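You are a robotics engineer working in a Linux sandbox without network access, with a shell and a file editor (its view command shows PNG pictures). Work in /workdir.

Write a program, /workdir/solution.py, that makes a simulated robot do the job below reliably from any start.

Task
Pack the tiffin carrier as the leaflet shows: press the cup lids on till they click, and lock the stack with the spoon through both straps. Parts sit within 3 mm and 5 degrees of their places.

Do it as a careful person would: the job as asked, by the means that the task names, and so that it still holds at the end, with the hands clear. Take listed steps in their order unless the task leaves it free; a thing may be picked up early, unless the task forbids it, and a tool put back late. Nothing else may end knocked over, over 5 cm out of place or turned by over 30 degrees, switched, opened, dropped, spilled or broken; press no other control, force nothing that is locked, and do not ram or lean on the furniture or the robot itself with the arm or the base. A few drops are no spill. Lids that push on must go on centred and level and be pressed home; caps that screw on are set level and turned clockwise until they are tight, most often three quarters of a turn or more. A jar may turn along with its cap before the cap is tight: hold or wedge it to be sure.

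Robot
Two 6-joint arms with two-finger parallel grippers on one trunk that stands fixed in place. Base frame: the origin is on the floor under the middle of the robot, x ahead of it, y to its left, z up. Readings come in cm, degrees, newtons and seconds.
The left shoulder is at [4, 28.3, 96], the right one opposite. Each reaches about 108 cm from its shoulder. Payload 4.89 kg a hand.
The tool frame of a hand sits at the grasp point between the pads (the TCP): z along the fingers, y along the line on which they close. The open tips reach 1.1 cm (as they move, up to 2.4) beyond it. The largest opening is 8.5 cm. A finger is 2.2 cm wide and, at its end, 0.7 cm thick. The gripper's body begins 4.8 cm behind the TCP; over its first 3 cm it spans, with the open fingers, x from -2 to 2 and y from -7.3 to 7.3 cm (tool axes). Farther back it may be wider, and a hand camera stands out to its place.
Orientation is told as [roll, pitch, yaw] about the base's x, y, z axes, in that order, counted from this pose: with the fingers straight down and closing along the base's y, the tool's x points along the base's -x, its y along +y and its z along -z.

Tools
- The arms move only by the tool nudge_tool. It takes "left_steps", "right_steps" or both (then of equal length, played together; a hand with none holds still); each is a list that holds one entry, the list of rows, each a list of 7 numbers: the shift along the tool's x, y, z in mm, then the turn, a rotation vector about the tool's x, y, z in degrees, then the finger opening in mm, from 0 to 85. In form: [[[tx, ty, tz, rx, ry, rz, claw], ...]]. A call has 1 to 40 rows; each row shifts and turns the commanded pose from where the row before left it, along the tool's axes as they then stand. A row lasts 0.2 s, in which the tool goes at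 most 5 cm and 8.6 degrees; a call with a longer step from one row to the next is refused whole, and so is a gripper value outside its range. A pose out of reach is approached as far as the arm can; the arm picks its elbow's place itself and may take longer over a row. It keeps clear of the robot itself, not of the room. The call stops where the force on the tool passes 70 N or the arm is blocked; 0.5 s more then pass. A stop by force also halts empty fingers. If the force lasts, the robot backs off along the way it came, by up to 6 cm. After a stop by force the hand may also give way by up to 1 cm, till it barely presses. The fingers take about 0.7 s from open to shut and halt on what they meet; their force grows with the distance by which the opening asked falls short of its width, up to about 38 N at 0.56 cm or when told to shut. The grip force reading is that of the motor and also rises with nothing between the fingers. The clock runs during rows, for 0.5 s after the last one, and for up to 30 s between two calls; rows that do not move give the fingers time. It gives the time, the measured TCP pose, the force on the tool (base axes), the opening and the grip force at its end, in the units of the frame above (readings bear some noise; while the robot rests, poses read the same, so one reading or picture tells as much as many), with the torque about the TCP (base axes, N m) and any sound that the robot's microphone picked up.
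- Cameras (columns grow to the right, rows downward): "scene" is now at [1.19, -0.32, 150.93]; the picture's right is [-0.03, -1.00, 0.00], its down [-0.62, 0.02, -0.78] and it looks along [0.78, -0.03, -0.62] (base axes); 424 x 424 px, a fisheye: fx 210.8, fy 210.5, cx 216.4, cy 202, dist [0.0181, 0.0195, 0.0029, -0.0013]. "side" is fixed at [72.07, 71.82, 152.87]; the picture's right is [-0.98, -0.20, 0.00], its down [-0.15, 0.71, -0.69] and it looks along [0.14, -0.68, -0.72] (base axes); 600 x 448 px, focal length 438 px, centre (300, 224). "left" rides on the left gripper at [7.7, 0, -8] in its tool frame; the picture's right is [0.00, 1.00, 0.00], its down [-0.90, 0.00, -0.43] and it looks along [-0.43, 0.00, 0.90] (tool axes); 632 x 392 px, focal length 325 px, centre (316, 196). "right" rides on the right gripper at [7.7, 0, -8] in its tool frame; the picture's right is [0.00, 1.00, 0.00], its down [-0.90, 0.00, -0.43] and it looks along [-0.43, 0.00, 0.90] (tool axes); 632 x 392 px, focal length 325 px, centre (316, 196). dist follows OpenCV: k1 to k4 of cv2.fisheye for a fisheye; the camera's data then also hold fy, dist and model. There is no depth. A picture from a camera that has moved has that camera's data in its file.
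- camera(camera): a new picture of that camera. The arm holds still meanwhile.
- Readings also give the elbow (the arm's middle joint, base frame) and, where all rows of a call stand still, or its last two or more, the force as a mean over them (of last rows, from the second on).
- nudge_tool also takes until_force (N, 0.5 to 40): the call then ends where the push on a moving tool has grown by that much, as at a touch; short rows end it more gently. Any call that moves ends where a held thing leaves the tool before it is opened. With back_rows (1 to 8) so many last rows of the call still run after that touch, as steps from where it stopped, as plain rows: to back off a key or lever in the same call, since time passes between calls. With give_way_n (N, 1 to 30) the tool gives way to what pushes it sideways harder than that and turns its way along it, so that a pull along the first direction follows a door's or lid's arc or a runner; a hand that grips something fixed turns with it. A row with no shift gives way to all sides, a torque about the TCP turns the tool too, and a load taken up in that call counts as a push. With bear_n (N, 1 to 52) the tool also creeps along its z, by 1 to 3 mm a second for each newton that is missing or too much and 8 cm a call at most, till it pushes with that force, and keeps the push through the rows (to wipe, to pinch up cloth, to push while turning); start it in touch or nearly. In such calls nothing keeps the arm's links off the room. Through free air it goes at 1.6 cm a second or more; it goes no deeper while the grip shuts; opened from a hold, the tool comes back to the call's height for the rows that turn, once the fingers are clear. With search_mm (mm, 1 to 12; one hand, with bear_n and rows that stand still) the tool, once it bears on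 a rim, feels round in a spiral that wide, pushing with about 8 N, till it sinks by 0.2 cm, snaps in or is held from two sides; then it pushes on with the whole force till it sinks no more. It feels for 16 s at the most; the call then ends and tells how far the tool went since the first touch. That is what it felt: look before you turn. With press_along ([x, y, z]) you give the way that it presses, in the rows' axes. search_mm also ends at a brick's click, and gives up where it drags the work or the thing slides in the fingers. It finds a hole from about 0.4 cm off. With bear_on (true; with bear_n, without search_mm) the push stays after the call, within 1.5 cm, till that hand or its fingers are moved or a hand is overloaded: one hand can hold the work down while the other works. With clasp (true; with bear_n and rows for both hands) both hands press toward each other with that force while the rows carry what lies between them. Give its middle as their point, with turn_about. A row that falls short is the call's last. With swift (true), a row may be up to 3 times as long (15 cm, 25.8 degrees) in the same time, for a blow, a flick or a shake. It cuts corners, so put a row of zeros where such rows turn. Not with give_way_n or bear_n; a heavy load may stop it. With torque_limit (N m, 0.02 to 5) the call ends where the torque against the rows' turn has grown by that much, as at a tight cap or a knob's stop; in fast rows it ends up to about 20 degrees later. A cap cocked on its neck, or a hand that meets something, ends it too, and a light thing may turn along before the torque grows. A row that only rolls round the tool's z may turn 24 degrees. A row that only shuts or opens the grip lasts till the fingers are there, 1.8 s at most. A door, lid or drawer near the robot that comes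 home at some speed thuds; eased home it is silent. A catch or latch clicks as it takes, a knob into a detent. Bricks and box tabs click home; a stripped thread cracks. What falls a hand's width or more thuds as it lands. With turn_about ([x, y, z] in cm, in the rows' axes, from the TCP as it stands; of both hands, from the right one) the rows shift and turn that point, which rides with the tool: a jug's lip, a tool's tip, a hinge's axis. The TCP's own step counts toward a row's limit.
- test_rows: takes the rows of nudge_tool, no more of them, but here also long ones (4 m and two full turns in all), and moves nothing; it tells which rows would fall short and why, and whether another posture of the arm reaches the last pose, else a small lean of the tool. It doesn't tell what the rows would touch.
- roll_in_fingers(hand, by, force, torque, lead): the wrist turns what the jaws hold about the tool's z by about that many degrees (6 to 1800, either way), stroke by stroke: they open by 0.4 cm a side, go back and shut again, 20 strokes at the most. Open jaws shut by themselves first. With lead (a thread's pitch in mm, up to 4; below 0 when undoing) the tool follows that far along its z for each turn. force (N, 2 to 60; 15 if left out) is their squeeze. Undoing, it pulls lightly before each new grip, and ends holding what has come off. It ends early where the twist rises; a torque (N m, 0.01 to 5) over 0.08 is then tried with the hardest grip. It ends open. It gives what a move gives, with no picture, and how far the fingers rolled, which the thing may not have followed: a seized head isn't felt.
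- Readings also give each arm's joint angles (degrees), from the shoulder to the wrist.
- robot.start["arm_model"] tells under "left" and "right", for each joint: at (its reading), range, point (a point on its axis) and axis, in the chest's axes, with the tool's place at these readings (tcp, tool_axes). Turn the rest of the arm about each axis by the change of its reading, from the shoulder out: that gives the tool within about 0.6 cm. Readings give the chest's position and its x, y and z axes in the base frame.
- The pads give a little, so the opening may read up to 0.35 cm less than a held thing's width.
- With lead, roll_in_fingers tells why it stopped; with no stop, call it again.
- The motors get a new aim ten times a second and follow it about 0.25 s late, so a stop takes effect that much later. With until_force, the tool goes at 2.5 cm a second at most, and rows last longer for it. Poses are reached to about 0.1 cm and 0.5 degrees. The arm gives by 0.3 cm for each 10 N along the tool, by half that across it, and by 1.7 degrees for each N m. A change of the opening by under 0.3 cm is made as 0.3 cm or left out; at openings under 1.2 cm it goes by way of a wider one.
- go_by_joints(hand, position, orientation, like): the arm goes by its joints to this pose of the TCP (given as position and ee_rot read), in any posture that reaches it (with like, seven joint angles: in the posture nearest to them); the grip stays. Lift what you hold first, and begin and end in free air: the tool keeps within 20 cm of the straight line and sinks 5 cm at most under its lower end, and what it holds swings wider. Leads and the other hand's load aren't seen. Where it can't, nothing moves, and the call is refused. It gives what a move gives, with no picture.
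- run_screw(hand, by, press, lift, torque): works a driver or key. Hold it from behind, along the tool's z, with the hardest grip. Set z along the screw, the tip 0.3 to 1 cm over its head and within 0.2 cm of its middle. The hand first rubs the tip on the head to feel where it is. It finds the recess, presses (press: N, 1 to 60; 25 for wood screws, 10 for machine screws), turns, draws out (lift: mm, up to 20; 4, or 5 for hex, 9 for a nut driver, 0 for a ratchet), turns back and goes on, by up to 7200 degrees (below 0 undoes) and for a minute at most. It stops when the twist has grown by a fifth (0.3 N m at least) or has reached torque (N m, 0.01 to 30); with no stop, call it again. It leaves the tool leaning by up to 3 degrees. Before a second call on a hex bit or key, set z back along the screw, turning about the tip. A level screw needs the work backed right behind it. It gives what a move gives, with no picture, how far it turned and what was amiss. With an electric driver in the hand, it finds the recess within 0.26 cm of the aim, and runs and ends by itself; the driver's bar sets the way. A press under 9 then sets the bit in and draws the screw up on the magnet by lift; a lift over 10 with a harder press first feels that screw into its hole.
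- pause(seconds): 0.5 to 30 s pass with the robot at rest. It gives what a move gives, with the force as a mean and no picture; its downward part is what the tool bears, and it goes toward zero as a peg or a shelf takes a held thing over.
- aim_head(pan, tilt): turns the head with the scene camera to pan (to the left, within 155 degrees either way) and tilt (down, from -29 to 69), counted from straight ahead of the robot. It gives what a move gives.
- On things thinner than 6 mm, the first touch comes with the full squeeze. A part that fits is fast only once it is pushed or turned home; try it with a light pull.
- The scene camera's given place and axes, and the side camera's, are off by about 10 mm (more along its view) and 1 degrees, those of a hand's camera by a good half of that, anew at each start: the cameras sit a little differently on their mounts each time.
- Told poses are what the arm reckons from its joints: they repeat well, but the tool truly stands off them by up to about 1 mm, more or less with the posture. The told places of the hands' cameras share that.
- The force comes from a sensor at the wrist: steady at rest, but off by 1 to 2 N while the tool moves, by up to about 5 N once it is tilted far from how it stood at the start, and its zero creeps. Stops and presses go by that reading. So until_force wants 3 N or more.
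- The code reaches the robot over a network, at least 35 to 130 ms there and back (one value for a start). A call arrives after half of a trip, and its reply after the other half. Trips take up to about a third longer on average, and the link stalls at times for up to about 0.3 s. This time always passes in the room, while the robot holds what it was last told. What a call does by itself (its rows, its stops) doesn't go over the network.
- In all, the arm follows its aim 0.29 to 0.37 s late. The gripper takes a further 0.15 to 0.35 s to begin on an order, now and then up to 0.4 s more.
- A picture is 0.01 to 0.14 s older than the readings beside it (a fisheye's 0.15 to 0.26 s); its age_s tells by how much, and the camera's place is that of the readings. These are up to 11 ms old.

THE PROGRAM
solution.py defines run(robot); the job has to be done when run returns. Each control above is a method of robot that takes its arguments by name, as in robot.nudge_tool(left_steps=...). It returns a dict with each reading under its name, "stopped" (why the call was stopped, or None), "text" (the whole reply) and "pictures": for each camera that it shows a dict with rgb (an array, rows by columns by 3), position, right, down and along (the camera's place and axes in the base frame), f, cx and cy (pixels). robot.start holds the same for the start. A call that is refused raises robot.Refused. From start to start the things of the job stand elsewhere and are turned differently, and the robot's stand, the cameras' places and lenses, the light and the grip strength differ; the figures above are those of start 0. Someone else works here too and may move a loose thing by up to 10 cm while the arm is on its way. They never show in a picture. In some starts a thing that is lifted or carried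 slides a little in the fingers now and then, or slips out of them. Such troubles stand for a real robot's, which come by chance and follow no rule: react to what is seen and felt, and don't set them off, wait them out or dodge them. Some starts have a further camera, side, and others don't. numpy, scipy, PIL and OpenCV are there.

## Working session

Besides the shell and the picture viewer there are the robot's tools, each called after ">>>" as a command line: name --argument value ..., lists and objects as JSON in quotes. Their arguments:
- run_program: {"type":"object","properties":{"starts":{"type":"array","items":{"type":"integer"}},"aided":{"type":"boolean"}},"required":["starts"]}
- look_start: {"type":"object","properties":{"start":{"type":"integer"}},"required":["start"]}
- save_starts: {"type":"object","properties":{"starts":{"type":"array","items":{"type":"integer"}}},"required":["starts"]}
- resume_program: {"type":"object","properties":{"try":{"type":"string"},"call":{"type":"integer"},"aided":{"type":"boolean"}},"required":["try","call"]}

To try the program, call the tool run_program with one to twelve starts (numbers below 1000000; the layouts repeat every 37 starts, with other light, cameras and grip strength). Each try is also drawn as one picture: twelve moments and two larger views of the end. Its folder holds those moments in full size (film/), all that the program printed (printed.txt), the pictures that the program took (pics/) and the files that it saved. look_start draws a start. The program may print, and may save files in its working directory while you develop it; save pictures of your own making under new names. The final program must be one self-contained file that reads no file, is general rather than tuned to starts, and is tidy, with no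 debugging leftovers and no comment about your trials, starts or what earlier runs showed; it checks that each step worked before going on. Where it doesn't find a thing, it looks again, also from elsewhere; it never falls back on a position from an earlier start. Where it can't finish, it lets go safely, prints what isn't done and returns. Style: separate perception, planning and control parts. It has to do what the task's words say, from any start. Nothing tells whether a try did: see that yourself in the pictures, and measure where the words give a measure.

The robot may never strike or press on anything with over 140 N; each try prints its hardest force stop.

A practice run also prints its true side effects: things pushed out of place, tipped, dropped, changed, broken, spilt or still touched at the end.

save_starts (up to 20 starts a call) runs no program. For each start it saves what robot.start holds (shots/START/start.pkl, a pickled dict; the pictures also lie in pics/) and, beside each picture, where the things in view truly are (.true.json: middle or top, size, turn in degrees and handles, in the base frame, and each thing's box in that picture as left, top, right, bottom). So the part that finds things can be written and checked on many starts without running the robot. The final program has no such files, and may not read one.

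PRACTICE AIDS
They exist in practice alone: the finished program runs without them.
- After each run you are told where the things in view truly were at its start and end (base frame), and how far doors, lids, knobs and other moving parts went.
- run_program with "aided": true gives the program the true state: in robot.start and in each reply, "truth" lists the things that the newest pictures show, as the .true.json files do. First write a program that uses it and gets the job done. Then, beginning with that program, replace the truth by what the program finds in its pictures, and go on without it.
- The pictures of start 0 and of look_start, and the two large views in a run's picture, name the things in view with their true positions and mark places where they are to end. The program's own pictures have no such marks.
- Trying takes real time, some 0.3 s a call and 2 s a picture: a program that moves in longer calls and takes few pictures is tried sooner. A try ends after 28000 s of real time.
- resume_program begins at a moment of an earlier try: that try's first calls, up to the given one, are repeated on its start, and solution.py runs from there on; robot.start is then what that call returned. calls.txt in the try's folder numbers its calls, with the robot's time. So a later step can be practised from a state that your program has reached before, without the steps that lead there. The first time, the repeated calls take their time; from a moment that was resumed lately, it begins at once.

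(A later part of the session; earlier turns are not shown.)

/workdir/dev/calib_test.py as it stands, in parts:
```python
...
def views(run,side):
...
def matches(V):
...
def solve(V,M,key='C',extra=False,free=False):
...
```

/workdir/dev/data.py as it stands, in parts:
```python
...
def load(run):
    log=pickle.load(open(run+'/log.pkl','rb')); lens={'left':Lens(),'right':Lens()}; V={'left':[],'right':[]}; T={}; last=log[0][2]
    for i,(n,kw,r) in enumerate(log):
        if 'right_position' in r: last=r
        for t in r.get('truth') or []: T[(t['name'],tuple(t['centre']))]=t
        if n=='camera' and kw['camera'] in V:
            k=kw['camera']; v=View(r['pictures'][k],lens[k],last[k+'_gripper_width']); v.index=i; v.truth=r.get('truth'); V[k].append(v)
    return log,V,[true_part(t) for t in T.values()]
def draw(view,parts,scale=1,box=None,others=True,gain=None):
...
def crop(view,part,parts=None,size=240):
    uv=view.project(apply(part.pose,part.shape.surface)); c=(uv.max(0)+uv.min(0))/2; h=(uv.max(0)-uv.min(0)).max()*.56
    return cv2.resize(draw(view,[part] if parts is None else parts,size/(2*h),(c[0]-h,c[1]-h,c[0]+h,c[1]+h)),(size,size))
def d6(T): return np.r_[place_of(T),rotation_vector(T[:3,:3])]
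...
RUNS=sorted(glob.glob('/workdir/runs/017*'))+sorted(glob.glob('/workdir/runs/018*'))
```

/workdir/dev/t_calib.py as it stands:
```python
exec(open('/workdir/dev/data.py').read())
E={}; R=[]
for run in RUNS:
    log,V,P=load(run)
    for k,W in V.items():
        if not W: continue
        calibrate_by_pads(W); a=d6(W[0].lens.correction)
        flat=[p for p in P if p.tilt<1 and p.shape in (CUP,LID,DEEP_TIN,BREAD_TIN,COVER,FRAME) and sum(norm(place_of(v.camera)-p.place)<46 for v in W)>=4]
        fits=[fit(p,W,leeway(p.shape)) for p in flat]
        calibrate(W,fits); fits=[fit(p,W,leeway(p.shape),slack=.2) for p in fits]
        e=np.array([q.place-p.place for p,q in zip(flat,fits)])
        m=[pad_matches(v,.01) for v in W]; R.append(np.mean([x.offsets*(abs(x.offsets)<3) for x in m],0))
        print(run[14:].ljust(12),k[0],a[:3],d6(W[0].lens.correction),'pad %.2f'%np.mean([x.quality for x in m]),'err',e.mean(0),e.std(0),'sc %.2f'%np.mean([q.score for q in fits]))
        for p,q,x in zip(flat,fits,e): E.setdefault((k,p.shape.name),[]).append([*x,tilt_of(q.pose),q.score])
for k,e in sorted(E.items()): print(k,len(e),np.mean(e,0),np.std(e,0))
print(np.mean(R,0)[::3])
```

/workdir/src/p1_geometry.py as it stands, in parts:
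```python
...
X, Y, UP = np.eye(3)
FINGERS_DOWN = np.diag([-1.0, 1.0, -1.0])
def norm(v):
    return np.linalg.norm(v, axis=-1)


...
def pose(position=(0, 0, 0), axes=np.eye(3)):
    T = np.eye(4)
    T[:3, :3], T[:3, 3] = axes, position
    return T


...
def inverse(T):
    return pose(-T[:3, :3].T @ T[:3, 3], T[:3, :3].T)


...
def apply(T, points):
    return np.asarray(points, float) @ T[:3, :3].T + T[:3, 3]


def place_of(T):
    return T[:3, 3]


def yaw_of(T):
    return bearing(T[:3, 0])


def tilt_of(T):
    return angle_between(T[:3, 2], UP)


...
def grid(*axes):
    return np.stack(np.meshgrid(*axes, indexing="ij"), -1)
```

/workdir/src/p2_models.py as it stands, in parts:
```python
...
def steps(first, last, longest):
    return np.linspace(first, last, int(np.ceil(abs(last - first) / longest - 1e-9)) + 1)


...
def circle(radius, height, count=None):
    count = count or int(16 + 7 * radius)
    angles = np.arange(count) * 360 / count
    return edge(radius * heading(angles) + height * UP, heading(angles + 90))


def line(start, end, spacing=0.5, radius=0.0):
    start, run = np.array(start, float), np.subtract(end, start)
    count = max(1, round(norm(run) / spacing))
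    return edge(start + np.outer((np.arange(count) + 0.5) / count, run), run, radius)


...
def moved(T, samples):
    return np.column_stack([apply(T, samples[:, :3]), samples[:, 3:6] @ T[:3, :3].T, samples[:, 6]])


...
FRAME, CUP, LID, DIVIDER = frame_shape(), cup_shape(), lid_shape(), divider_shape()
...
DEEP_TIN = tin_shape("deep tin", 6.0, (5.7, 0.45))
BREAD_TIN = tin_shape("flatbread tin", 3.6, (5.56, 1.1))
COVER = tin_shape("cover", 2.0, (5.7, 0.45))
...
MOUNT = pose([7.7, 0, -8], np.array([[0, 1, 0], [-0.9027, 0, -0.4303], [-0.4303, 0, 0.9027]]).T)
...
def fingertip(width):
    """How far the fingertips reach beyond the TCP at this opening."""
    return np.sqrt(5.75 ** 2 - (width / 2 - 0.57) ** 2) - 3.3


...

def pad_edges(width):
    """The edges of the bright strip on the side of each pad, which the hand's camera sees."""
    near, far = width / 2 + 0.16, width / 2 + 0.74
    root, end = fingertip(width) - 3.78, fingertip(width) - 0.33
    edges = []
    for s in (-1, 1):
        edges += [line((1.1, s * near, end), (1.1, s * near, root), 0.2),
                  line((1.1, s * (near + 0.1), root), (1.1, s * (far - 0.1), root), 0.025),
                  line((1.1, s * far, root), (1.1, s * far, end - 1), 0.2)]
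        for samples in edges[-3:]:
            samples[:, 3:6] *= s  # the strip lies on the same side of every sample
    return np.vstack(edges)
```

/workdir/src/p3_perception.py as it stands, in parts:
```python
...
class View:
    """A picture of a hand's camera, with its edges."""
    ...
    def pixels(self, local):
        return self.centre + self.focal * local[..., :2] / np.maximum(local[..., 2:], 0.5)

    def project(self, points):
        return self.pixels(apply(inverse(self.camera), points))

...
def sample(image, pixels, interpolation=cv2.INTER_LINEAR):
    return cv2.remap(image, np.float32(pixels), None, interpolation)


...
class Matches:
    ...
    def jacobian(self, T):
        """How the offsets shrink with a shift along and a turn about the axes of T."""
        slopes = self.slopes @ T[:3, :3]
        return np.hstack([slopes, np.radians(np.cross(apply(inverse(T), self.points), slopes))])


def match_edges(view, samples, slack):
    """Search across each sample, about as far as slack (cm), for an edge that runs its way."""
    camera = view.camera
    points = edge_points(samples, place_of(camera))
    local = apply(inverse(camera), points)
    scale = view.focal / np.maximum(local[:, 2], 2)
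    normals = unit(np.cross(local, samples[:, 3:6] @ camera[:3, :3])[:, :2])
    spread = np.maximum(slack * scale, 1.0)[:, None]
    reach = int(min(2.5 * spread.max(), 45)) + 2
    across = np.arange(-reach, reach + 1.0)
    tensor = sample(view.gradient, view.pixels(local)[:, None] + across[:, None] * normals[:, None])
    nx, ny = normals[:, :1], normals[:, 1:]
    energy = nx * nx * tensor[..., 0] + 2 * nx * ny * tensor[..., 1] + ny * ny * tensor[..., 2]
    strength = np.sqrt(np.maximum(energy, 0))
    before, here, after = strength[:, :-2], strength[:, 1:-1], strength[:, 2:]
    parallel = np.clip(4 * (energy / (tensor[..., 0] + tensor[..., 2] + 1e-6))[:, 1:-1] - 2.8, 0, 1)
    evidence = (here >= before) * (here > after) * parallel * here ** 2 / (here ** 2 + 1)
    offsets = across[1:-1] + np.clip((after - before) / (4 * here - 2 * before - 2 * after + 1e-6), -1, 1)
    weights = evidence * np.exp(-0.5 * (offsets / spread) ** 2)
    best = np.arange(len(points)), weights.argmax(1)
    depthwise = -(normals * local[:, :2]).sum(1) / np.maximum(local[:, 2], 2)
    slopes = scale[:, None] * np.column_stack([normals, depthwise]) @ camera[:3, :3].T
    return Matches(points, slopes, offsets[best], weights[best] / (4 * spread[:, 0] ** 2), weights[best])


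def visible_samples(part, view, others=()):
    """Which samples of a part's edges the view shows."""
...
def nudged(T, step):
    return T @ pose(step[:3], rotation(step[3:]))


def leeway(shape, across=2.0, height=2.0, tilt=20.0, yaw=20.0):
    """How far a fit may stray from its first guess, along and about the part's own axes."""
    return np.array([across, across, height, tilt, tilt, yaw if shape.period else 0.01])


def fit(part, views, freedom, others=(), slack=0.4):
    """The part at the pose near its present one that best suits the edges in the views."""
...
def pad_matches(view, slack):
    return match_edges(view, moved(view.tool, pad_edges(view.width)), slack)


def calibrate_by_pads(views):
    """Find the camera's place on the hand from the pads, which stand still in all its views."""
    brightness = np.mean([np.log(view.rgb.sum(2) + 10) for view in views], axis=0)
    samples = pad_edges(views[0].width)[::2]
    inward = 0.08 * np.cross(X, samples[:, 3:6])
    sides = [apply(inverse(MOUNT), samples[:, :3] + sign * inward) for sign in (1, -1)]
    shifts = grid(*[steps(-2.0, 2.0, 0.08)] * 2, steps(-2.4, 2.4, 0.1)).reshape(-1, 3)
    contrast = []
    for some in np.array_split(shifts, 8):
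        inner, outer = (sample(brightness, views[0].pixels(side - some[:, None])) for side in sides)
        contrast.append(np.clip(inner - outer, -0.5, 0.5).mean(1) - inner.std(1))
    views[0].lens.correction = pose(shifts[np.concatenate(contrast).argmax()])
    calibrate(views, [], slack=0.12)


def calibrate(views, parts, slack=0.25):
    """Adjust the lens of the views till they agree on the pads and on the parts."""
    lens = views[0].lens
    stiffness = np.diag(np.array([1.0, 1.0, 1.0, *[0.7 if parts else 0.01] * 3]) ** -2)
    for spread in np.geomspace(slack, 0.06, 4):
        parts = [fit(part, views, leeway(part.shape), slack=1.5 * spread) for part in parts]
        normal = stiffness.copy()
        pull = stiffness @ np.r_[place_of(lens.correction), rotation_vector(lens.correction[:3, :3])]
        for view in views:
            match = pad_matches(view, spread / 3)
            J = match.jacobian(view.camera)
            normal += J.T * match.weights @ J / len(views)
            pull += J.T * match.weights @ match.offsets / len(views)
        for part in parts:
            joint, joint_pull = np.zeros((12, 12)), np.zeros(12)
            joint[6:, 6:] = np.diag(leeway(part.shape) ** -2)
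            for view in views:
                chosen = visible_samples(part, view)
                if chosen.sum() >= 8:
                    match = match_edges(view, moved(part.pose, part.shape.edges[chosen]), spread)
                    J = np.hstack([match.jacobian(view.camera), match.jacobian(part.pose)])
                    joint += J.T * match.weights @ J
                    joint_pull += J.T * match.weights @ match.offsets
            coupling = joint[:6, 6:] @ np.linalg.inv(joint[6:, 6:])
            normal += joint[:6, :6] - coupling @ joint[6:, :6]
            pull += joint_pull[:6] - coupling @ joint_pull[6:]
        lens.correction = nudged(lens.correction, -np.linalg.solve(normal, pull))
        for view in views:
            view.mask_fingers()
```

```bash
cd /workdir; cat > /tmp/a.py <<'EOF'
exec(open('/workdir/dev/data.py').read())
import importlib.util
sp=importlib.util.spec_from_file_location('ct','/workdir/dev/calib_test.py'); ct=importlib.util.module_from_spec(sp); sp.loader.exec_module(ct)
ims=[]
for run,k in (('018_start5','right'),('018_start18','left'),('018_start6','left'),('017_start22','right'),('017_start22','left'),('017_start1','right')):
    W,_=ct.views('runs/'+run,k); M=ct.matches(W); x,med,n,m=ct.solve(W,M,'C',True); print(run,k,x,med,n,m)
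    log,V,P=load('runs/'+run); W=V[k]; calibrate_by_pads(W); v=W[0]
    im=np.mean([np.log(v.rgb+10) for v in W],0); im=np.exp(im)[230:,90:540,::-1]; im=cv2.resize(np.uint8(np.clip(im/np.percentile(im,99),0,1)**.7*255),None,fx=1.6,fy=1.6)
    for u,w in (v.project(apply(v.tool,pad_edges(v.width)[:,:3]))-[90,230]+.5)*1.6-.5: cv2.circle(im,(int(round(u)),int(round(w))),0,(0,255,0),-1)
    ims.append(im)
cv2.imwrite('pics/m1.png',np.vstack([np.hstack(ims[i:i+2]) for i in (0,2)]))
EOF
python /tmp/a.py
```

```text
018_start5 right [ 0.29 -3.24  8.77 -0.27 -0.5  -0.32  0.71  0.3 ] 0.4237956915658694 282 417
018_start18 left [-0.11 -0.23 -2.39  0.01 -0.38  0.16  0.26  0.29] 0.2784960185559504 385 473
018_start6 left [ 0.12 -0.61 -0.17 -0.57 -0.3   0.42 -0.2  -0.69] 0.4245771773027567 333 466
017_start22 right [-0.39 -0.01  0.45 -0.61  0.1   0.16 -0.06 -0.15] 0.5531034908239807 430 690
017_start22 left [ 0.78  0.07 -0.61 -0.36 -0.01 -0.62  0.61  0.36] 0.2433396739357495 474 628
017_start1 right [-0.53 -0.06 -1.13 -0.47  0.35  0.6   0.44 -0.06] 0.325361568508012 1553 2122
```

View /workdir/pics/m1.png

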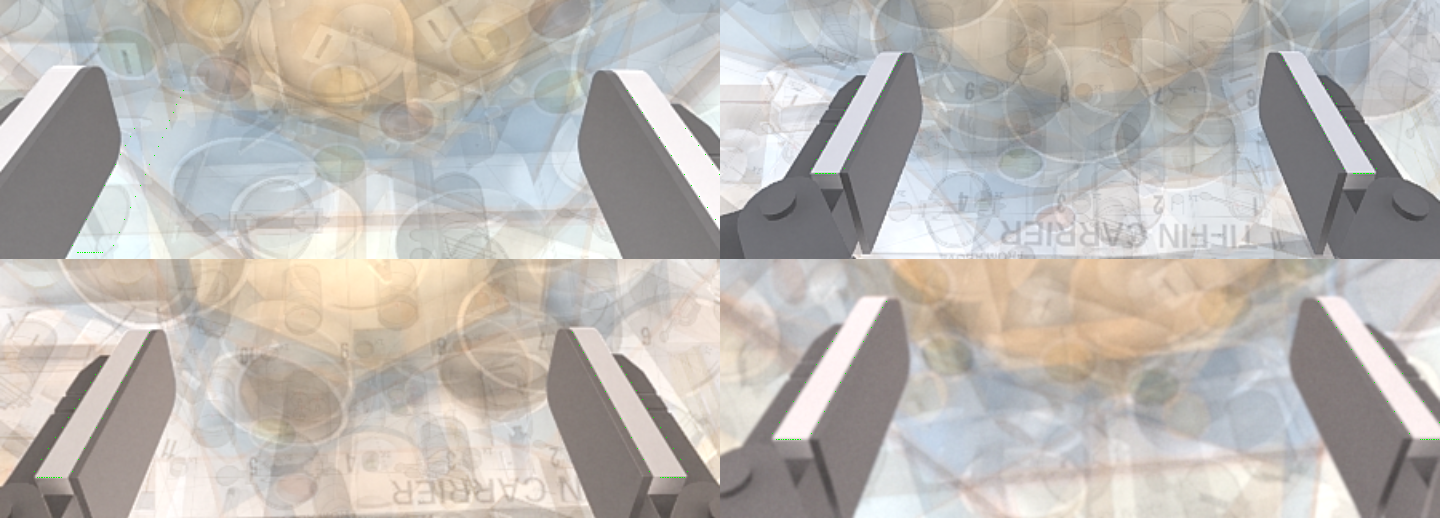

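```bash
cd /workdir; python - <<'EOF'
s=open('src/p2_models.py').read()
a=s.index('def pad_edges')
s=s[:a]+'''def pad_edges(width):
    """The edges of the pads that the hand's camera sees, and a step to the bright side of each."""
    face, tip = width / 2, fingertip(width)
    near, far, root = face + 0.15, face + 0.76, tip - 3.79
    edges = [(line((1.1, near, root), (1.1, near, tip - 0.5), 0.2), Y),
             (line((1.1, far, root), (1.1, far, tip - 1.3), 0.2), -Y),
             (line((1.1, near + 0.1, root), (1.1, far - 0.1, root), 0.04), UP),
             (line((-1.1, face, root), (-1.1, face, tip - 0.5), 0.2), -X),
             (line((-0.6, face, tip), (0.6, face, tip), 0.08), UP)]
    samples = np.vstack([samples for samples, _ in edges])
    brighter = np.vstack([np.tile(0.1 * way, (len(samples), 1)) for samples, way in edges])
    mirror = np.diag([1.0, -1.0, 1.0, 1.0])
    return np.vstack([samples, moved(mirror, samples)]), np.vstack([brighter, apply(mirror, brighter)])
'''
open('src/p2_models.py','w').write(s)
s=open('src/p3_perception.py').read()
a=s.index('def calibrate_by_pads'); b=s.index('def calibrate(views')
s=s[:a]+'''def calibrate_by_pads(views):
    """Find the camera's place on the hand from the pads, which stand still in all its views."""
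    brightness = np.mean([np.log(view.rgb.sum(2) + 10) for view in views], axis=0)
    samples, brighter = (array[::3] for array in pad_edges(views[0].width))
    sides = [apply(inverse(MOUNT), samples[:, :3] + sign * brighter) for sign in (1, -1)]
    shifts = grid(*[steps(-2.0, 2.0, 0.08)] * 2, steps(-4.0, 4.0, 0.1)).reshape(-1, 3)
    contrast = []
    for some in np.array_split(shifts, 16):
        light, dark = (sample(brightness, views[0].pixels(side - some[:, None])) for side in sides)
        contrast.append((np.clip(light - dark, -0.4, 0.4) * (np.minimum(light, dark) > 0)).mean(1))
    views[0].lens.correction = pose(shifts[np.concatenate(contrast).argmax()])
    calibrate(views, [], slack=0.12)


'''+s[b:]
s=s.replace('pad_edges(view.width)), slack)','pad_edges(view.width)[0]), slack)')
open('src/p3_perception.py','w').write(s)
EOF
cat > /tmp/a.py <<'EOF'
exec(open('/workdir/dev/data.py').read())
R=[];Q=[]
for run in RUNS:
    log,V,P=load(run)
    for k,W in V.items():
        if not W: continue
        calibrate_by_pads(W)
        flat=[p for p in P if p.tilt<1 and p.shape in (CUP,LID,DEEP_TIN,BREAD_TIN,COVER,FRAME) and sum(norm(place_of(v.camera)-p.place)<46 for v in W)>=4]
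        out=[]
        for f in (322,323.6,325.3,327,328.6):
            for v in W: v.focal=f
            calibrate(W,[],.1)
            fits=[fit(p,W,leeway(p.shape)) for p in flat]
            calibrate(W,fits,.15); fits=[fit(p,W,leeway(p.shape),slack=.2) for p in fits]
            e=np.array([q.place-p.place for p,q in zip(flat,fits)]); out.append([np.mean([q.score for q in fits]),e.mean(0)[2]])
            if f==325.3:
                m=[pad_matches(v,.01) for v in W]; R.append(np.median([x.offsets for x in m],0)); c=d6(W[0].lens.correction); pq=np.mean([x.quality for x in m])
        print(run[18:].ljust(8),k[0],c,'%.2f'%pq,*np.array(out).T)
R=np.array(R); i=0
for n in (16,12,10,16,15)*2: print('%.2f(%.2f)'%(np.median(R[:,i:i+n]),np.median(R[:,i:i+n],axis=1).std()),end=' '); i+=n
print(R.shape,i)
EOF
time python /tmp/a.py
```

```text
start0   l [-0.05  0.29  0.16 -0.15 -0.24  0.14] 0.66 [0.49 0.52 0.53 0.52 0.52] [-0.15 -0.13 -0.18 -0.25 -0.33]
start0   r [ 0.2   0.6  -0.3   0.12 -0.06  0.15] 0.66 [0.66 0.66 0.66 0.66 0.66] [ 0.21  0.11  0.   -0.1  -0.2 ]
start1   r [-0.5   0.16 -1.27 -0.15  0.18  0.18] 0.59 [0.51 0.53 0.53 0.53 0.54] [-0.22 -0.29 -0.33 -0.37 -0.4 ]
start22  l [ 0.75  0.12 -0.25 -0.18  0.04 -0.56] 0.63 [0.69 0.69 0.68 0.67 0.66] [0.35 0.28 0.19 0.1  0.02]
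start22  r [-0.45  0.2   0.14 -0.43  0.19  0.04] 0.59 [0.54 0.56 0.58 0.59 0.59] [-0.3  -0.24 -0.22 -0.21 -0.29]
start10  l [-0.11  0.13 -1.19  0.07  0.2   0.15] 0.71 [0.63 0.64 0.64 0.63 0.62] [ 0.22  0.14  0.05 -0.03 -0.11]
start10  r [ 0.21 -0.11  0.33  0.1  -0.26  0.17] 0.66 [0.69 0.7  0.7  0.7  0.69] [ 0.22  0.12  0.02 -0.09 -0.18]
start11  l [ 0.49 -0.01  0.23 -0.23 -0.    0.28] 0.68 [0.69 0.71 0.71 0.7  0.69] [ 0.23  0.19  0.1   0.01 -0.06]
start11  r [ 0.39  0.26 -0.02 -0.11 -0.2  -0.15] 0.72 [0.72 0.73 0.73 0.72 0.72] [ 0.25  0.15  0.04 -0.07 -0.17]
start12  l [ 0.12 -0.75 -0.73 -0.11 -0.19 -0.17] 0.58 [0.52 0.53 0.54 0.54 0.54] [-0.19 -0.22 -0.27 -0.32 -0.35]
start12  r [-0.27  0.23  0.19  0.11 -0.27  0.12] 0.66 [0.62 0.6  0.57 0.53 0.52] [ 0.2   0.14  0.04  0.01 -0.03]
start18  l [-0.18 -0.27 -1.44  0.26 -0.17  0.02] 0.63 [0.63 0.62 0.58 0.54 0.51] [-0.29 -0.34 -0.38 -0.37 -0.37]
start18  r [-0.35  0.42  0.31  0.07 -0.22 -0.13] 0.58 [0.41 0.4  0.4  0.4  0.4 ] [-0.02 -0.09 -0.11 -0.12 -0.17]
start2   l [ 0.15  0.33 -0.05  0.12  0.12 -0.14] 0.71 [0.68 0.69 0.69 0.68 0.67] [ 0.24  0.15  0.05 -0.04 -0.08]
start2   r [-0.3   0.01  1.14 -0.31  0.06  0.03] 0.63 [0.61 0.67 0.68 0.67 0.67] [-0.22  0.03 -0.04 -0.15 -0.25]
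start21  l [ 0.08  0.31 -1.3   0.13  0.11  0.24] 0.61 [0.54 0.54 0.52 0.51 0.51] [ 0.17  0.12  0.01 -0.04 -0.11]
start21  r [ 0.11 -0.08 -0.11  0.04 -0.05  0.33] 0.62 [0.64 0.64 0.64 0.64 0.64] [ 0.11  0.02 -0.09 -0.2  -0.28]
start3   l [-0.23 -0.1   1.08 -0.3  -0.12  0.22] 0.59 [0.55 0.66 0.66 0.66 0.65] [ 0.01  0.12  0.05 -0.03 -0.09]
start3   r [-0.08  0.03 -0.45  0.14 -0.21 -0.12] 0.59 [0.44 0.44 0.44 0.43 0.43] [0.2  0.18 0.16 0.16 0.13]
start4   l [ 0.19  0.52  0.13 -0.27 -0.1  -0.03] 0.70 [0.57 0.64 0.66 0.66 0.65] [-0.02  0.12  0.08 -0.03 -0.14]
start4   r [ 0.23  0.11 -0.15 -0.19  0.35 -0.22] 0.71 [0.58 0.61 0.64 0.65 0.64] [-0.17 -0.15 -0.21 -0.29 -0.38]
start5   l [ 0.03  0.11  0.31 -0.06 -0.01 -0.1 ] 0.60 [0.58 0.59 0.59 0.59 0.58] [ 0.29  0.23  0.14  0.09 -0.01]
start5   r [ 0.26  0.09  2.12 -0.12 -0.3  -0.14] 0.38 [0.58 0.59 0.61 0.61 0.61] [-0.11 -0.18 -0.24 -0.32 -0.4 ]
start6   l [ 0.07 -0.45 -0.17 -0.18 -0.15  0.35] 0.63 [0.51 0.53 0.54 0.55 0.57] [-0.31 -0.32 -0.38 -0.42 -0.36]
start6   r [ 0.34  0.47 -1.36  0.15 -0.19 -0.11] 0.56 [0.5  0.49 0.5  0.5  0.48] [-0.1  -0.18 -0.22 -0.23 -0.19]
start7   l [-0.31 -0.12  0.71 -0.23  0.05 -0.31] 0.63 [0.64 0.65 0.66 0.65 0.64] [ 0.17  0.11  0.02 -0.1  -0.18]
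start7   r [ 0.1   0.   -0.65 -0.16  0.12  0.15] 0.72 [0.68 0.68 0.69 0.68 0.67] [ 0.07 -0.01 -0.11 -0.22 -0.32]
start8   l [ 0.38 -0.    0.3   0.15  0.25 -0.16] 0.63 [0.67 0.67 0.68 0.68 0.67] [ 0.34  0.24  0.13  0.03 -0.06]
start8   r [ 0.27 -0.39  0.41 -0.14 -0.39 -0.12] 0.57 [0.59 0.64 0.66 0.64 0.63] [-0.07 -0.05 -0.15 -0.26 -0.35]
-0.17(0.24) -2.91(0.41) -0.30(0.63) 0.10(0.50) 0.46(0.30) 0.06(0.57) 2.63(0.55) 0.24(1.16) -0.39(0.52) -0.50(0.48) (29, 138) 138
real	2m21.593s
user	2m22.570s
sys	0m0.441s
```

```bash
cd /workdir; sed -i 's/face + 0.15, face + 0.76/face + 0.15, face + 0.68/' src/p2_models.py; cat > /tmp/a.py <<'EOF'
exec(open('/workdir/dev/data.py').read())
ims=[]
for run,k in (('018_start18','right'),('018_start3','right'),('018_start6','left'),('017_start1','right'),('018_start11','right')):
    log,V,P=load('runs/'+run); W=V[k]; calibrate_by_pads(W)
    flat=[p for p in P if p.tilt<1 and p.shape in (CUP,LID,DEEP_TIN,BREAD_TIN,COVER,FRAME) and sum(norm(place_of(v.camera)-p.place)<46 for v in W)>=4]
    fits=[fit(p,W,leeway(p.shape)) for p in flat]; calibrate(W,fits); fits=[fit(p,W,leeway(p.shape),slack=.2) for p in fits]
    print(run,d6(W[0].lens.correction),[(q.shape.name,round(float(q.score),2)) for q in fits])
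    for v in W[:8]:
        T0=v.told.copy()
        for spread in (.3,.2,.1,.06,.06):
            N=np.diag([100,100,100,1,1,1.]); g=np.zeros(6); Q=[]
            for p in fits:
                ch=visible_samples(p,v)
                if ch.sum()<8: continue
                m=match_edges(v,moved(p.pose,p.shape.edges[ch]),spread); J=m.jacobian(v.camera); N+=J.T*m.weights@J*10; g+=J.T*m.weights@m.offsets*10; Q+=list(m.quality)
            v.told=v.told@nudged(np.eye(4),-np.linalg.solve(N,g))
        last=[r for n,kw,r in log[:v.index] if k+'_position' in r][-1]
        TT=pose(last[k+'_position'],Rotation.from_euler('xyz',last[k+'_ee_rot'],degrees=True).as_matrix()@FINGERS_DOWN)
        print('   ',d6(inverse(T0)@v.told),'%.2f'%np.mean(Q),'age',log[v.index][2]['pictures'][k]['age_s'],'moved',d6(inverse(TT@MOUNT)@T0)); v.told=T0
EOF
python /tmp/a.py
```

```text
018_start18 [-0.34  0.43  0.29  0.08 -0.31 -0.2 ] [('frame', 0.48), ('cup', 0.43), ('cup', 0.42), ('cup', 0.46), ('lid', 0.34)]
    [-0.05 -0.04  0.1  -0.1  -0.34 -0.29] 0.51 age 0.081 moved [ 0.02 -0.07  0.05  0.11 -0.11 -0.02]
    [-0.14  0.18 -0.02  0.23 -0.1   0.27] 0.50 age 0.079 moved [ 0.03  0.    0.09  0.12 -0.05  0.04]
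    [-0.22  0.09 -0.16  0.23  0.13  0.06] 0.57 age 0.097 moved [0.   0.02 0.09 0.05 0.09 0.11]
    [-0.14 -0.13  0.05 -0.12  0.17 -0.07] 0.57 age 0.104 moved [-0.05  0.02  0.04 -0.03  0.09  0.14]
    [ 0.21  0.09  0.17  0.07 -0.4  -0.26] 0.57 age 0.079 moved [-0.06 -0.02  0.04 -0.09  0.01  0.04]
    [-0.02 -0.13  0.17 -0.25 -0.2  -0.  ] 0.52 age 0.078 moved [-0.04 -0.05  0.06 -0.03 -0.06 -0.04]
    [-0.09  0.33  0.3   0.46  0.18 -0.01] 0.60 age 0.086 moved [-0.03 -0.08  0.02 -0.23 -0.04  0.01]
    [ 0.22 -0.07  0.11  0.2  -0.58 -0.08] 0.57 age 0.107 moved [-0.04  0.02  0.07 -0.03  0.12  0.12]
018_start3 [-0.05  0.05 -0.46  0.24 -0.3  -0.16] [('frame', 0.51), ('cup', 0.5), ('cup', 0.49), ('cup', 0.49), ('lid', 0.37), ('lid', 0.41)]
    [-0.27 -0.01  0.1  -0.05  0.03  0.17] 0.53 age 0.038 moved [-0.04  0.01  0.07  0.13  0.05 -0.06]
    [-0.5  -0.48 -0.05 -0.71  0.4   0.1 ] 0.59 age 0.018 moved [ 0.   -0.03  0.02  0.04  0.01  0.04]
    [ 0.17 -0.39 -0.3  -0.63 -0.4  -0.1 ] 0.65 age 0.018 moved [-0.01 -0.04  0.02 -0.07  0.02  0.13]
    [-0.09 -0.27 -0.1  -0.49  0.05 -0.14] 0.61 age 0.017 moved [ 0.04 -0.03  0.02 -0.12 -0.07  0.04]
    [-0.09  0.64 -0.17  0.85 -0.17 -0.38] 0.61 age 0.041 moved [ 0.05  0.03  0.05 -0.07 -0.09 -0.01]
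    [-0.33  0.64 -0.12  0.81  0.11 -0.25] 0.62 age 0.021 moved [-0.01  0.01  0.08  0.1  -0.04 -0.04]
    [-0.16  0.38 -0.01  0.59  0.27 -0.34] 0.71 age 0.039 moved [ 0.04  0.03  0.04 -0.14 -0.06 -0.06]
    [ 0.28 -0.21  0.09 -0.32 -0.66 -0.05] 0.44 age 0.026 moved [ 0.01 -0.04  0.05 -0.08  0.06  0.01]
018_start6 [ 0.09 -0.48 -0.17 -0.27 -0.2   0.42] [('frame', 0.51), ('deep tin', 0.57), ('flatbread tin', 0.54)]
    [-0.12  0.41 -0.    0.59  0.1   0.03] 0.54 age 0.105 moved [-0.01 -0.12 -0.   -0.06 -0.03  0.  ]
    [-0.1  -0.37  0.21 -0.48  0.11  0.23] 0.62 age 0.091 moved [-0.05 -0.01 -0.01 -0.05  0.01  0.09]
    [-0.32 -0.23  0.18 -0.3   0.41  0.06] 0.62 age 0.078 moved [-0.08  0.05  0.04 -0.02  0.03  0.06]
    [-0.25  0.17 -0.    0.3   0.31 -0.04] 0.60 age 0.098 moved [0.01 0.08 0.06 0.02 0.02 0.13]
    [ 0.3   0.13  0.08  0.2  -0.51 -0.17] 0.58 age 0.095 moved [ 0.06  0.01  0.04 -0.01 -0.01  0.02]
    [-0.02 -0.18  0.07 -0.26 -0.06  0.01] 0.57 age 0.081 moved [ 0.12 -0.08 -0.02 -0.01 -0.1   0.06]
    [ 0.05  0.25 -0.02  0.43 -0.01  0.11] 0.59 age 0.101 moved [ 0.08  0.03  0.04 -0.05 -0.05  0.13]
    [-0.12 -0.06  0.32 -0.11  0.05  0.03] 0.63 age 0.1 moved [-0.05  0.08  0.02  0.07  0.02  0.03]
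017_start1 [-0.52  0.18 -1.26 -0.16  0.24  0.26] [('frame', 0.54), ('deep tin', 0.58), ('cover', 0.57), ('flatbread tin', 0.57), ('cup', 0.63), ('cup', 0.56), ('deep tin', 0.54), ('cup', 0.6), ('lid', 0.45), ('lid', 0.52)]
    [ 0.2  -0.25  0.16 -0.42 -0.16  0.15] 0.63 age 0.034 moved [ 0.06 -0.04  0.06  0.12  0.02 -0.01]
    [0.04 0.2  0.08 0.25 0.08 0.13] 0.64 age 0.026 moved [ 0.05  0.01  0.05 -0.03 -0.    0.12]
    [-0.23 -0.3   0.19 -0.48  0.39  0.36] 0.67 age 0.041 moved [ 0.05  0.05  0.06 -0.08  0.01  0.07]
    [ 0.02 -0.3   0.1  -0.51  0.04  0.18] 0.67 age 0.034 moved [-0.02 -0.01  0.06 -0.06 -0.14 -0.01]
    [-0.11 -0.16  0.07 -0.24  0.28  0.1 ] 0.74 age 0.016 moved [-0.02 -0.01  0.05  0.04 -0.16  0.04]
    [ 0.   -0.4   0.11 -0.58  0.16  0.2 ] 0.64 age 0.032 moved [ 0.   -0.09  0.08  0.06 -0.06  0.06]
    [-0.03 -0.16  0.14 -0.27  0.13  0.37] 0.68 age 0.015 moved [-0.06 -0.04  0.01  0.04 -0.03 -0.04]
    [-0.01 -0.35  0.16 -0.48  0.1   0.28] 0.61 age 0.031 moved [-0.01  0.02  0.08 -0.08  0.02  0.02]
018_start11 [ 0.39  0.25 -0.03 -0.12 -0.2  -0.15] [('frame', 0.68), ('cup', 0.76), ('cup', 0.76), ('cup', 0.79), ('lid', 0.67), ('lid', 0.71)]
    [ 0.01  0.07 -0.01  0.1  -0.01  0.03] 0.74 age 0.034 moved [ 0.04 -0.04  0.03  0.02  0.07 -0.09]
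    [ 0.    0.03 -0.01  0.04  0.03  0.  ] 0.77 age 0.034 moved [ 0.    0.01  0.06  0.01  0.07 -0.06]
    [ 0.02  0.09  0.02  0.14 -0.06 -0.01] 0.77 age 0.033 moved [-0.05 -0.    0.07 -0.04  0.06 -0.07]
    [ 0.02 -0.03 -0.03 -0.03 -0.01 -0.03] 0.79 age 0.033 moved [-0.07  0.    0.07 -0.02  0.02 -0.11]
    [ 0.06  0.03 -0.03  0.04 -0.13 -0.03] 0.75 age 0.043 moved [-0.03 -0.04  0.03  0.02  0.05 -0.11]
    [-0.08 -0.05 -0.02 -0.08  0.09  0.02] 0.70 age 0.043 moved [ 0.03 -0.07  0.05  0.01  0.06 -0.07]
    [-0.03  0.16  0.01  0.23  0.03 -0.05] 0.70 age 0.02 moved [-0.02 -0.05  0.04 -0.04  0.01 -0.09]
    [-0.01  0.09  0.02  0.15  0.02  0.01] 0.67 age 0.021 moved [-0.04  0.    0.04  0.05  0.06 -0.1 ]
```

```bash
cd /workdir; cat > /tmp/a.py <<'EOF'
exec(open('/workdir/dev/data.py').read())
ims=[]
for run,k in (('018_start18','right'),('018_start3','right'),('018_start11','right')):
    log,V,P=load('runs/'+run); W=V[k]; calibrate_by_pads(W)
    flat=[p for p in P if p.tilt<1 and p.shape in (CUP,LID,DEEP_TIN,BREAD_TIN,COVER,FRAME) and sum(norm(place_of(v.camera)-p.place)<46 for v in W)>=4]
    fits=[fit(p,W,leeway(p.shape)) for p in flat]
    for rep in range(3):
        calibrate(W,fits,.5 if rep else .25); fits=[fit(p,W,leeway(p.shape),slack=.4) for p in flat]; print(run,d6(W[0].lens.correction),np.array([q.score for q in fits]),np.mean([q.place-p.place for p,q in zip(flat,fits)],0))
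    ims.append(np.hstack([crop(v,fits[2]) for v in W[:6]]))
cv2.imwrite('pics/m1.png',np.vstack(ims))
EOF
python /tmp/a.py
```

```text
018_start18 [-0.34  0.43  0.29  0.08 -0.31 -0.2 ] [0.48 0.43 0.42 0.46 0.35] [ 0.    0.07 -0.11]
018_start18 [-0.26  0.44  0.28  0.09 -0.72 -0.26] [0.63 0.65 0.61 0.62 0.59] [ 0.04  0.05 -0.07]
018_start18 [-0.26  0.44  0.28  0.09 -0.73 -0.25] [0.63 0.65 0.61 0.63 0.59] [ 0.04  0.05 -0.07]
018_start3 [-0.05  0.05 -0.46  0.24 -0.3  -0.16] [0.51 0.49 0.51 0.5  0.37 0.41] [0.07 0.03 0.12]
018_start3 [ 0.01  0.1  -0.49  0.49 -0.68 -0.28] [0.72 0.72 0.75 0.74 0.65 0.68] [-0.    0.04 -0.05]
018_start3 [ 0.01  0.1  -0.49  0.49 -0.68 -0.28] [0.72 0.72 0.75 0.73 0.65 0.68] [-0.    0.04 -0.05]
018_start11 [ 0.39  0.25 -0.03 -0.12 -0.2  -0.15] [0.68 0.76 0.76 0.79 0.67 0.71] [ 0.02 -0.07  0.05]
018_start11 [ 0.39  0.25 -0.03 -0.12 -0.2  -0.15] [0.68 0.76 0.76 0.79 0.67 0.71] [ 0.02 -0.07  0.05]
018_start11 [ 0.39  0.25 -0.03 -0.12 -0.2  -0.15] [0.68 0.76 0.76 0.79 0.67 0.71] [ 0.02 -0.07  0.05]
```

View /workdir/pics/m1.png

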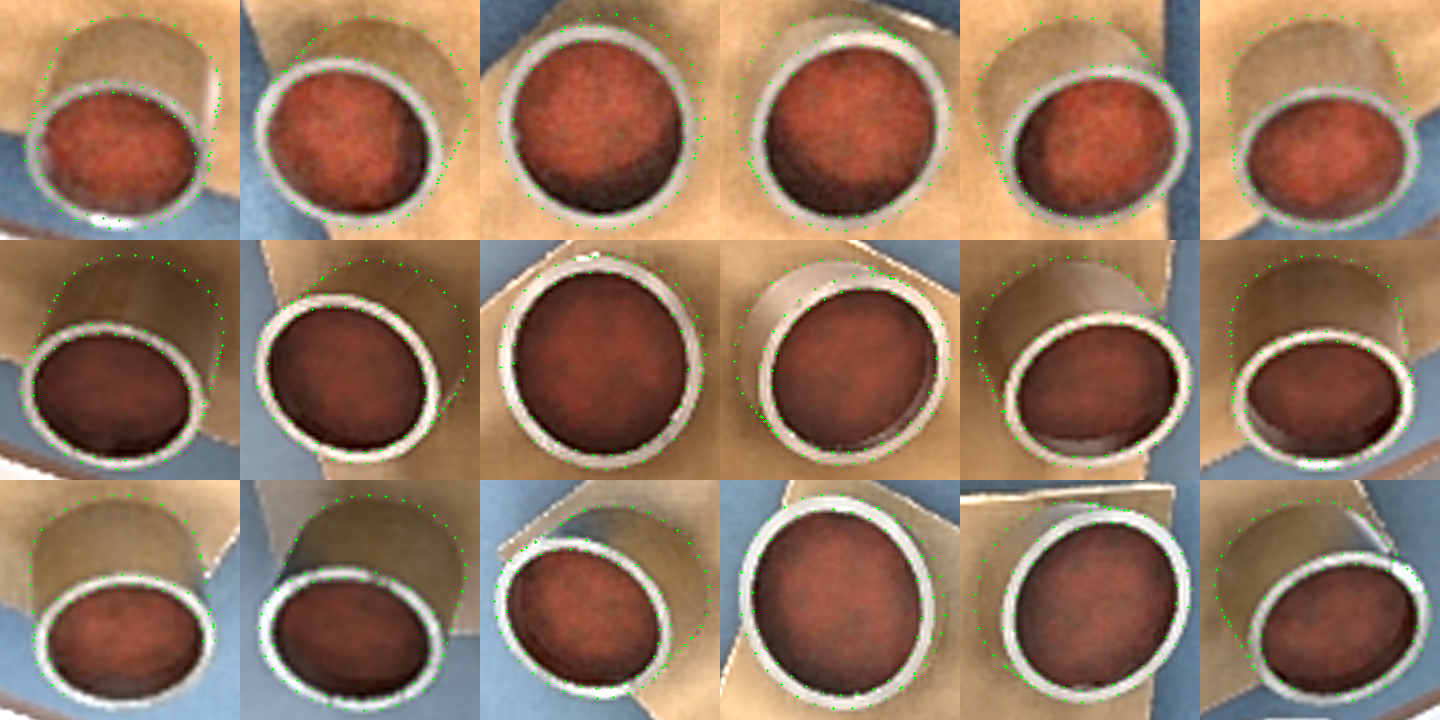

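```bash
cd /workdir; python - <<'EOF'
s=open('src/p3_perception.py').read()
s=s.replace('''    best = np.arange(len(points)), weights.argmax(1)
''','''    offsets = (weights * offsets).sum(1) / (weights.sum(1) + 1e-9)
    quality = weights.max(1)
''').replace('offsets[best], weights[best] / (4 * spread[:, 0] ** 2), weights[best])','offsets, quality / (4 * spread[:, 0] ** 2), quality)')
s=s.replace('def calibrate(views, parts, slack=0.25)','def calibrate(views, parts, slack=0.5)').replace('np.geomspace(slack, 0.06, 4):','np.geomspace(slack, 0.06, 9):').replace('slack=1.5 * spread','slack=spread')
open('src/p3_perception.py','w').write(s)
EOF
sed -i 's/,a\[:3\],d6/,d6/; s/^print(np.mean(R.*/R=np.array(R); i=0\nfor n in (16,12,8,16,15)*2: print("%.2f"%np.median(R[:,i:i+n]),end=" "); i+=n/' dev/t_calib.py; time python dev/t_calib.py
```

```text
017_start0   l [ 0.04  0.25  0.16 -0.46 -0.61  0.36] pad 0.83 err [-0.15  0.02  0.13] [0.03 0.04 0.02] sc 0.67
017_start0   r [ 0.2   0.6  -0.3   0.11 -0.06  0.15] pad 0.83 err [-0.02 -0.    0.01] [0.02 0.02 0.01] sc 0.66
017_start1   r [-0.54  0.13 -1.27 -0.42  0.41  0.51] pad 0.84 err [-0.02 -0.22 -0.03] [0.05 0.07 0.04] sc 0.63
017_start22  l [ 0.74  0.13 -0.26 -0.18  0.05 -0.66] pad 0.82 err [-0.02 -0.22  0.19] [0.05 0.04 0.02] sc 0.68
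017_start22  r [-0.47  0.19  0.15 -0.57  0.23 -0.02] pad 0.77 err [ 0.07 -0.04 -0.09] [0.03 0.04 0.05] sc 0.58
018_start10  l [-0.11  0.12 -1.2   0.05  0.22  0.17] pad 0.87 err [0.08 0.08 0.06] [0.05 0.05 0.02] sc 0.63
018_start10  r [ 0.21 -0.11  0.33  0.1  -0.26  0.17] pad 0.82 err [-0.06  0.01  0.02] [0.01 0.02 0.01] sc 0.70
018_start11  l [ 0.49 -0.02  0.22 -0.26 -0.01  0.28] pad 0.83 err [-0.08 -0.04  0.1 ] [0.03 0.02 0.03] sc 0.70
018_start11  r [ 0.39  0.25 -0.03 -0.12 -0.2  -0.15] pad 0.88 err [ 0.02 -0.07  0.05] [0.01 0.02 0.01] sc 0.73
018_start12  l [ 0.16 -0.78 -0.72 -0.38 -0.45 -0.32] pad 0.80 err [0.14 0.07 0.05] [0.05 0.01 0.04] sc 0.63
018_start12  r [-0.22  0.25  0.18  0.26 -0.5   0.12] pad 0.84 err [ 0.    0.07 -0.06] [0.04 0.05 0.03] sc 0.70
018_start18  l [-0.13 -0.43 -1.77  0.06 -0.35  0.09] pad 0.25 err [-0.07  0.08 -0.34] [0.02 0.04 0.06] sc 0.65
018_start18  r [-0.26  0.44  0.28  0.09 -0.73 -0.25] pad 0.84 err [ 0.04  0.05 -0.07] [0.02 0.02 0.04] sc 0.62
018_start2   l [ 0.15  0.32 -0.07  0.1   0.12 -0.14] pad 0.86 err [ 0.03 -0.01  0.04] [0.04 0.03 0.03] sc 0.68
018_start2   r [-0.3   0.    1.13 -0.33  0.07  0.03] pad 0.79 err [-0.1  -0.01 -0.04] [0.03 0.03 0.02] sc 0.68
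018_start21  l [ 0.1   0.31 -1.27  0.3   0.25  0.74] pad 0.89 err [-0.01 -0.16  0.09] [0.02 0.01 0.03] sc 0.67
018_start21  r [ 0.11 -0.08 -0.11  0.05 -0.05  0.33] pad 0.80 err [-0.   -0.02 -0.09] [0.02 0.03 0.03] sc 0.64
018_start3   l [-0.23 -0.11  1.07 -0.34 -0.13  0.24] pad 0.74 err [0.11 0.04 0.08] [0.03 0.05 0.04] sc 0.66
018_start3   r [ 0.01  0.1  -0.49  0.49 -0.68 -0.28] pad 0.85 err [ 0.    0.04 -0.05] [0.03 0.02 0.03] sc 0.71
018_start4   l [ 0.19  0.51  0.12 -0.3  -0.11 -0.03] pad 0.85 err [ 0.11 -0.01  0.09] [0.07 0.02 0.01] sc 0.66
018_start4   r [ 0.22  0.09 -0.16 -0.28  0.4  -0.26] pad 0.86 err [-0.02  0.2  -0.16] [0.04 0.09 0.05] sc 0.65
018_start5   l [ 0.03  0.1   0.31 -0.06 -0.01 -0.1 ] pad 0.78 err [0.11 0.07 0.13] [0.04 0.02 0.04] sc 0.59
018_start5   r [ 0.3   0.11  2.14 -0.17 -0.5  -0.34] pad 0.64 err [ 0.   -0.07 -0.07] [0.03 0.04 0.01] sc 0.69
018_start6   l [ 0.12 -0.52 -0.16 -0.52 -0.31  0.51] pad 0.77 err [-0.05 -0.04 -0.19] [0.02 0.07 0.21] sc 0.55
018_start6   r [ 0.32  0.51 -1.42  0.24 -0.28 -0.7 ] pad 0.87 err [ 0.02  0.04 -0.12] [0.03 0.04 0.01] sc 0.63
018_start7   l [-0.31 -0.14  0.7  -0.26  0.05 -0.31] pad 0.78 err [-0.05 -0.16  0.02] [0.06 0.06 0.03] sc 0.66
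018_start7   r [ 0.1  -0.01 -0.66 -0.17  0.12  0.15] pad 0.88 err [ 0.06  0.04 -0.11] [0.02 0.02 0.01] sc 0.68
018_start8   l [ 0.38 -0.01  0.3   0.14  0.26 -0.16] pad 0.80 err [-0.1   0.14  0.13] [0.04 0.02 0.02] sc 0.68
018_start8   r [ 0.29 -0.39  0.4  -0.18 -0.48 -0.19] pad 0.79 err [-0.04 -0.02 -0.07] [0.02 0.01 0.01] sc 0.68
('left', 'cover') 8 [ 0.05 -0.02  0.04  0.46  0.64] [0.11 0.09 0.05 0.19 0.04]
('left', 'deep tin') 27 [-0.03  0.01  0.08  0.7   0.66] [0.09 0.1  0.12 0.28 0.03]
('left', 'flatbread tin') 9 [ 0.01 -0.02  0.04  0.45  0.65] [0.1  0.13 0.16 0.32 0.06]
('left', 'frame') 13 [ 0.02 -0.03 -0.01  0.21  0.63] [0.11 0.11 0.19 0.12 0.05]
('right', 'cover') 1 [ 0.08 -0.3  -0.12  0.49  0.62] [0. 0. 0. 0. 0.]
('right', 'cup') 43 [-0.02  0.   -0.06  0.68  0.69] [0.06 0.09 0.06 0.63 0.05]
('right', 'deep tin') 2 [ 0.01 -0.26 -0.04  0.19  0.58] [0.   0.06 0.01 0.03 0.04]
('right', 'flatbread tin') 1 [ 0.05 -0.24  0.05  0.64  0.64] [0. 0. 0. 0. 0.]
('right', 'frame') 15 [-0.    0.01 -0.04  0.18  0.65] [0.05 0.1  0.06 0.09 0.04]
('right', 'lid') 26 [ 0.01 -0.01 -0.06  0.43  0.64] [0.04 0.09 0.05 0.21 0.03]
-0.01 -0.30 -0.29 0.21 0.50 -0.04 0.29 0.25 -0.22 -0.50 
real	1m7.901s
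user	1m8.734s
sys	0m0.541s
```

```bash
cd /workdir; python - <<'EOF'
s=open('src/p3_perception.py').read()
s=s.replace('''pad_matches(view, spread / 3)
            J = match.jacobian(view.camera)
            normal += J.T * match.weights @ J / len(views)
            pull += J.T * match.weights @ match.offsets / len(views)''','''pad_matches(view, min(spread, 0.1))
            J = match.jacobian(view.camera)
            weighted = J.T * match.quality / (2 * len(views))
            normal += weighted @ J
            pull += weighted @ match.offsets''')
open('src/p3_perception.py','w').write(s)
EOF
python dev/t_calib.py | grep -E "start(18|6|1|22) |^\(|^-"
cat > /tmp/a.py <<'EOF'
exec(open('/workdir/dev/data.py').read())
log,V,P=load('runs/008_start6'); W=V['right']; calibrate_by_pads(W)
flat=[p for p in P if p.tilt<1 and p.shape in (CUP,LID,FRAME)]
calibrate(W,[fit(p,W,leeway(p.shape)) for p in flat]); lens=W[0].lens; pickle.dump(lens.correction,open('/tmp/lens6r.pkl','wb'))
rows=[]
for run,idx,shapes in (('runs/013_start6',(209,211,214),(HANDLE,SPOON)),('runs/014_start6',(218,222,225),(DIVIDER,))):
    import json
    vs=[]
    for i in idx:
        c=json.load(open(f'{run}/pics/{i}_right.json')); c['rgb']=cv2.imread(f'{run}/pics/{i}_right.png')[:,:,::-1]; vs.append(View(c,lens,8.5))
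    parts=[fit(p,W,leeway(p.shape)) for p in P if p.shape in shapes]
    for p in parts: print(p.shape.name,p.place,yaw_of(p.pose),tilt_of(p.pose),p.score,[q.place for q in P if q.shape is p.shape])
    rows+=[draw(v,parts,1.2) for v in vs[:2 if len(shapes)==1 else 3]]
p=fit([p for p in P if p.shape is FRAME][0],W,leeway(FRAME)); rows.append(draw(W[-1],[p],1.2))
cv2.imwrite('pics/m1.png',np.vstack([np.hstack(rows[i:i+2]) for i in (0,2,4)]))
EOF
python /tmp/a.py
```

```text
017_start1   r [-0.54  0.13 -1.27 -0.42  0.41  0.5 ] pad 0.84 err [-0.03 -0.22 -0.01] [0.06 0.07 0.04] sc 0.64
017_start22  l [ 0.74  0.12 -0.26 -0.19  0.05 -0.67] pad 0.81 err [-0.02 -0.22  0.19] [0.05 0.04 0.02] sc 0.68
017_start22  r [-0.47  0.19  0.15 -0.57  0.23 -0.02] pad 0.77 err [ 0.07 -0.04 -0.09] [0.03 0.03 0.05] sc 0.58
018_start18  l [-0.14 -0.22 -1.46  0.52 -0.33  0.05] pad 0.80 err [-0.07  0.09 -0.62] [0.03 0.07 0.08] sc 0.62
018_start18  r [-0.26  0.43  0.28  0.09 -0.72 -0.25] pad 0.84 err [ 0.04  0.05 -0.07] [0.02 0.01 0.04] sc 0.62
018_start6   l [ 0.12 -0.53 -0.17 -0.54 -0.31  0.49] pad 0.77 err [-0.05 -0.04 -0.19] [0.03 0.07 0.22] sc 0.55
018_start6   r [ 0.32  0.5  -1.43  0.22 -0.28 -0.7 ] pad 0.86 err [ 0.02  0.04 -0.11] [0.03 0.04 0.01] sc 0.63
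('left', 'cover') 8 [ 0.05 -0.02  0.04  0.44  0.64] [0.11 0.09 0.05 0.18 0.04]
('left', 'deep tin') 27 [-0.03  0.01  0.06  0.7   0.66] [0.09 0.11 0.19 0.3  0.03]
('left', 'flatbread tin') 9 [ 0.01 -0.02  0.01  0.44  0.65] [0.1  0.13 0.23 0.32 0.06]
('left', 'frame') 13 [ 0.02 -0.04 -0.03  0.2   0.63] [0.1  0.11 0.25 0.13 0.05]
('right', 'cover') 1 [ 0.08 -0.31 -0.1   0.49  0.62] [0. 0. 0. 0. 0.]
('right', 'cup') 43 [-0.02  0.   -0.06  0.66  0.69] [0.06 0.09 0.06 0.64 0.05]
('right', 'deep tin') 2 [ 0.   -0.26 -0.    0.24  0.6 ] [0.   0.05 0.01 0.07 0.02]
('right', 'flatbread tin') 1 [ 0.07 -0.25  0.08  0.44  0.65] [0. 0. 0. 0. 0.]
('right', 'frame') 15 [-0.    0.01 -0.04  0.18  0.65] [0.04 0.1  0.06 0.08 0.04]
('right', 'lid') 26 [ 0.01 -0.01 -0.06  0.43  0.64] [0.04 0.09 0.05 0.21 0.03]
handle [ 86.54 -26.19  76.39] -89.15989540761294 0.7689380090090512 0.7766994016080976 [array([ 86.5 , -26.2 ,  76.35])]
spoon [ 92.36 -29.51  76.69] -89.33198792016825 4.955062621351391 0.7113648074376707 [array([ 92.3, -29.6,  76.3])]
divider [ 83.95 -42.45  75.44] 0.827941130675681 0.8145896364876395 0.6101207146480997 [array([ 83.92, -42.45,  75.6 ])]
```

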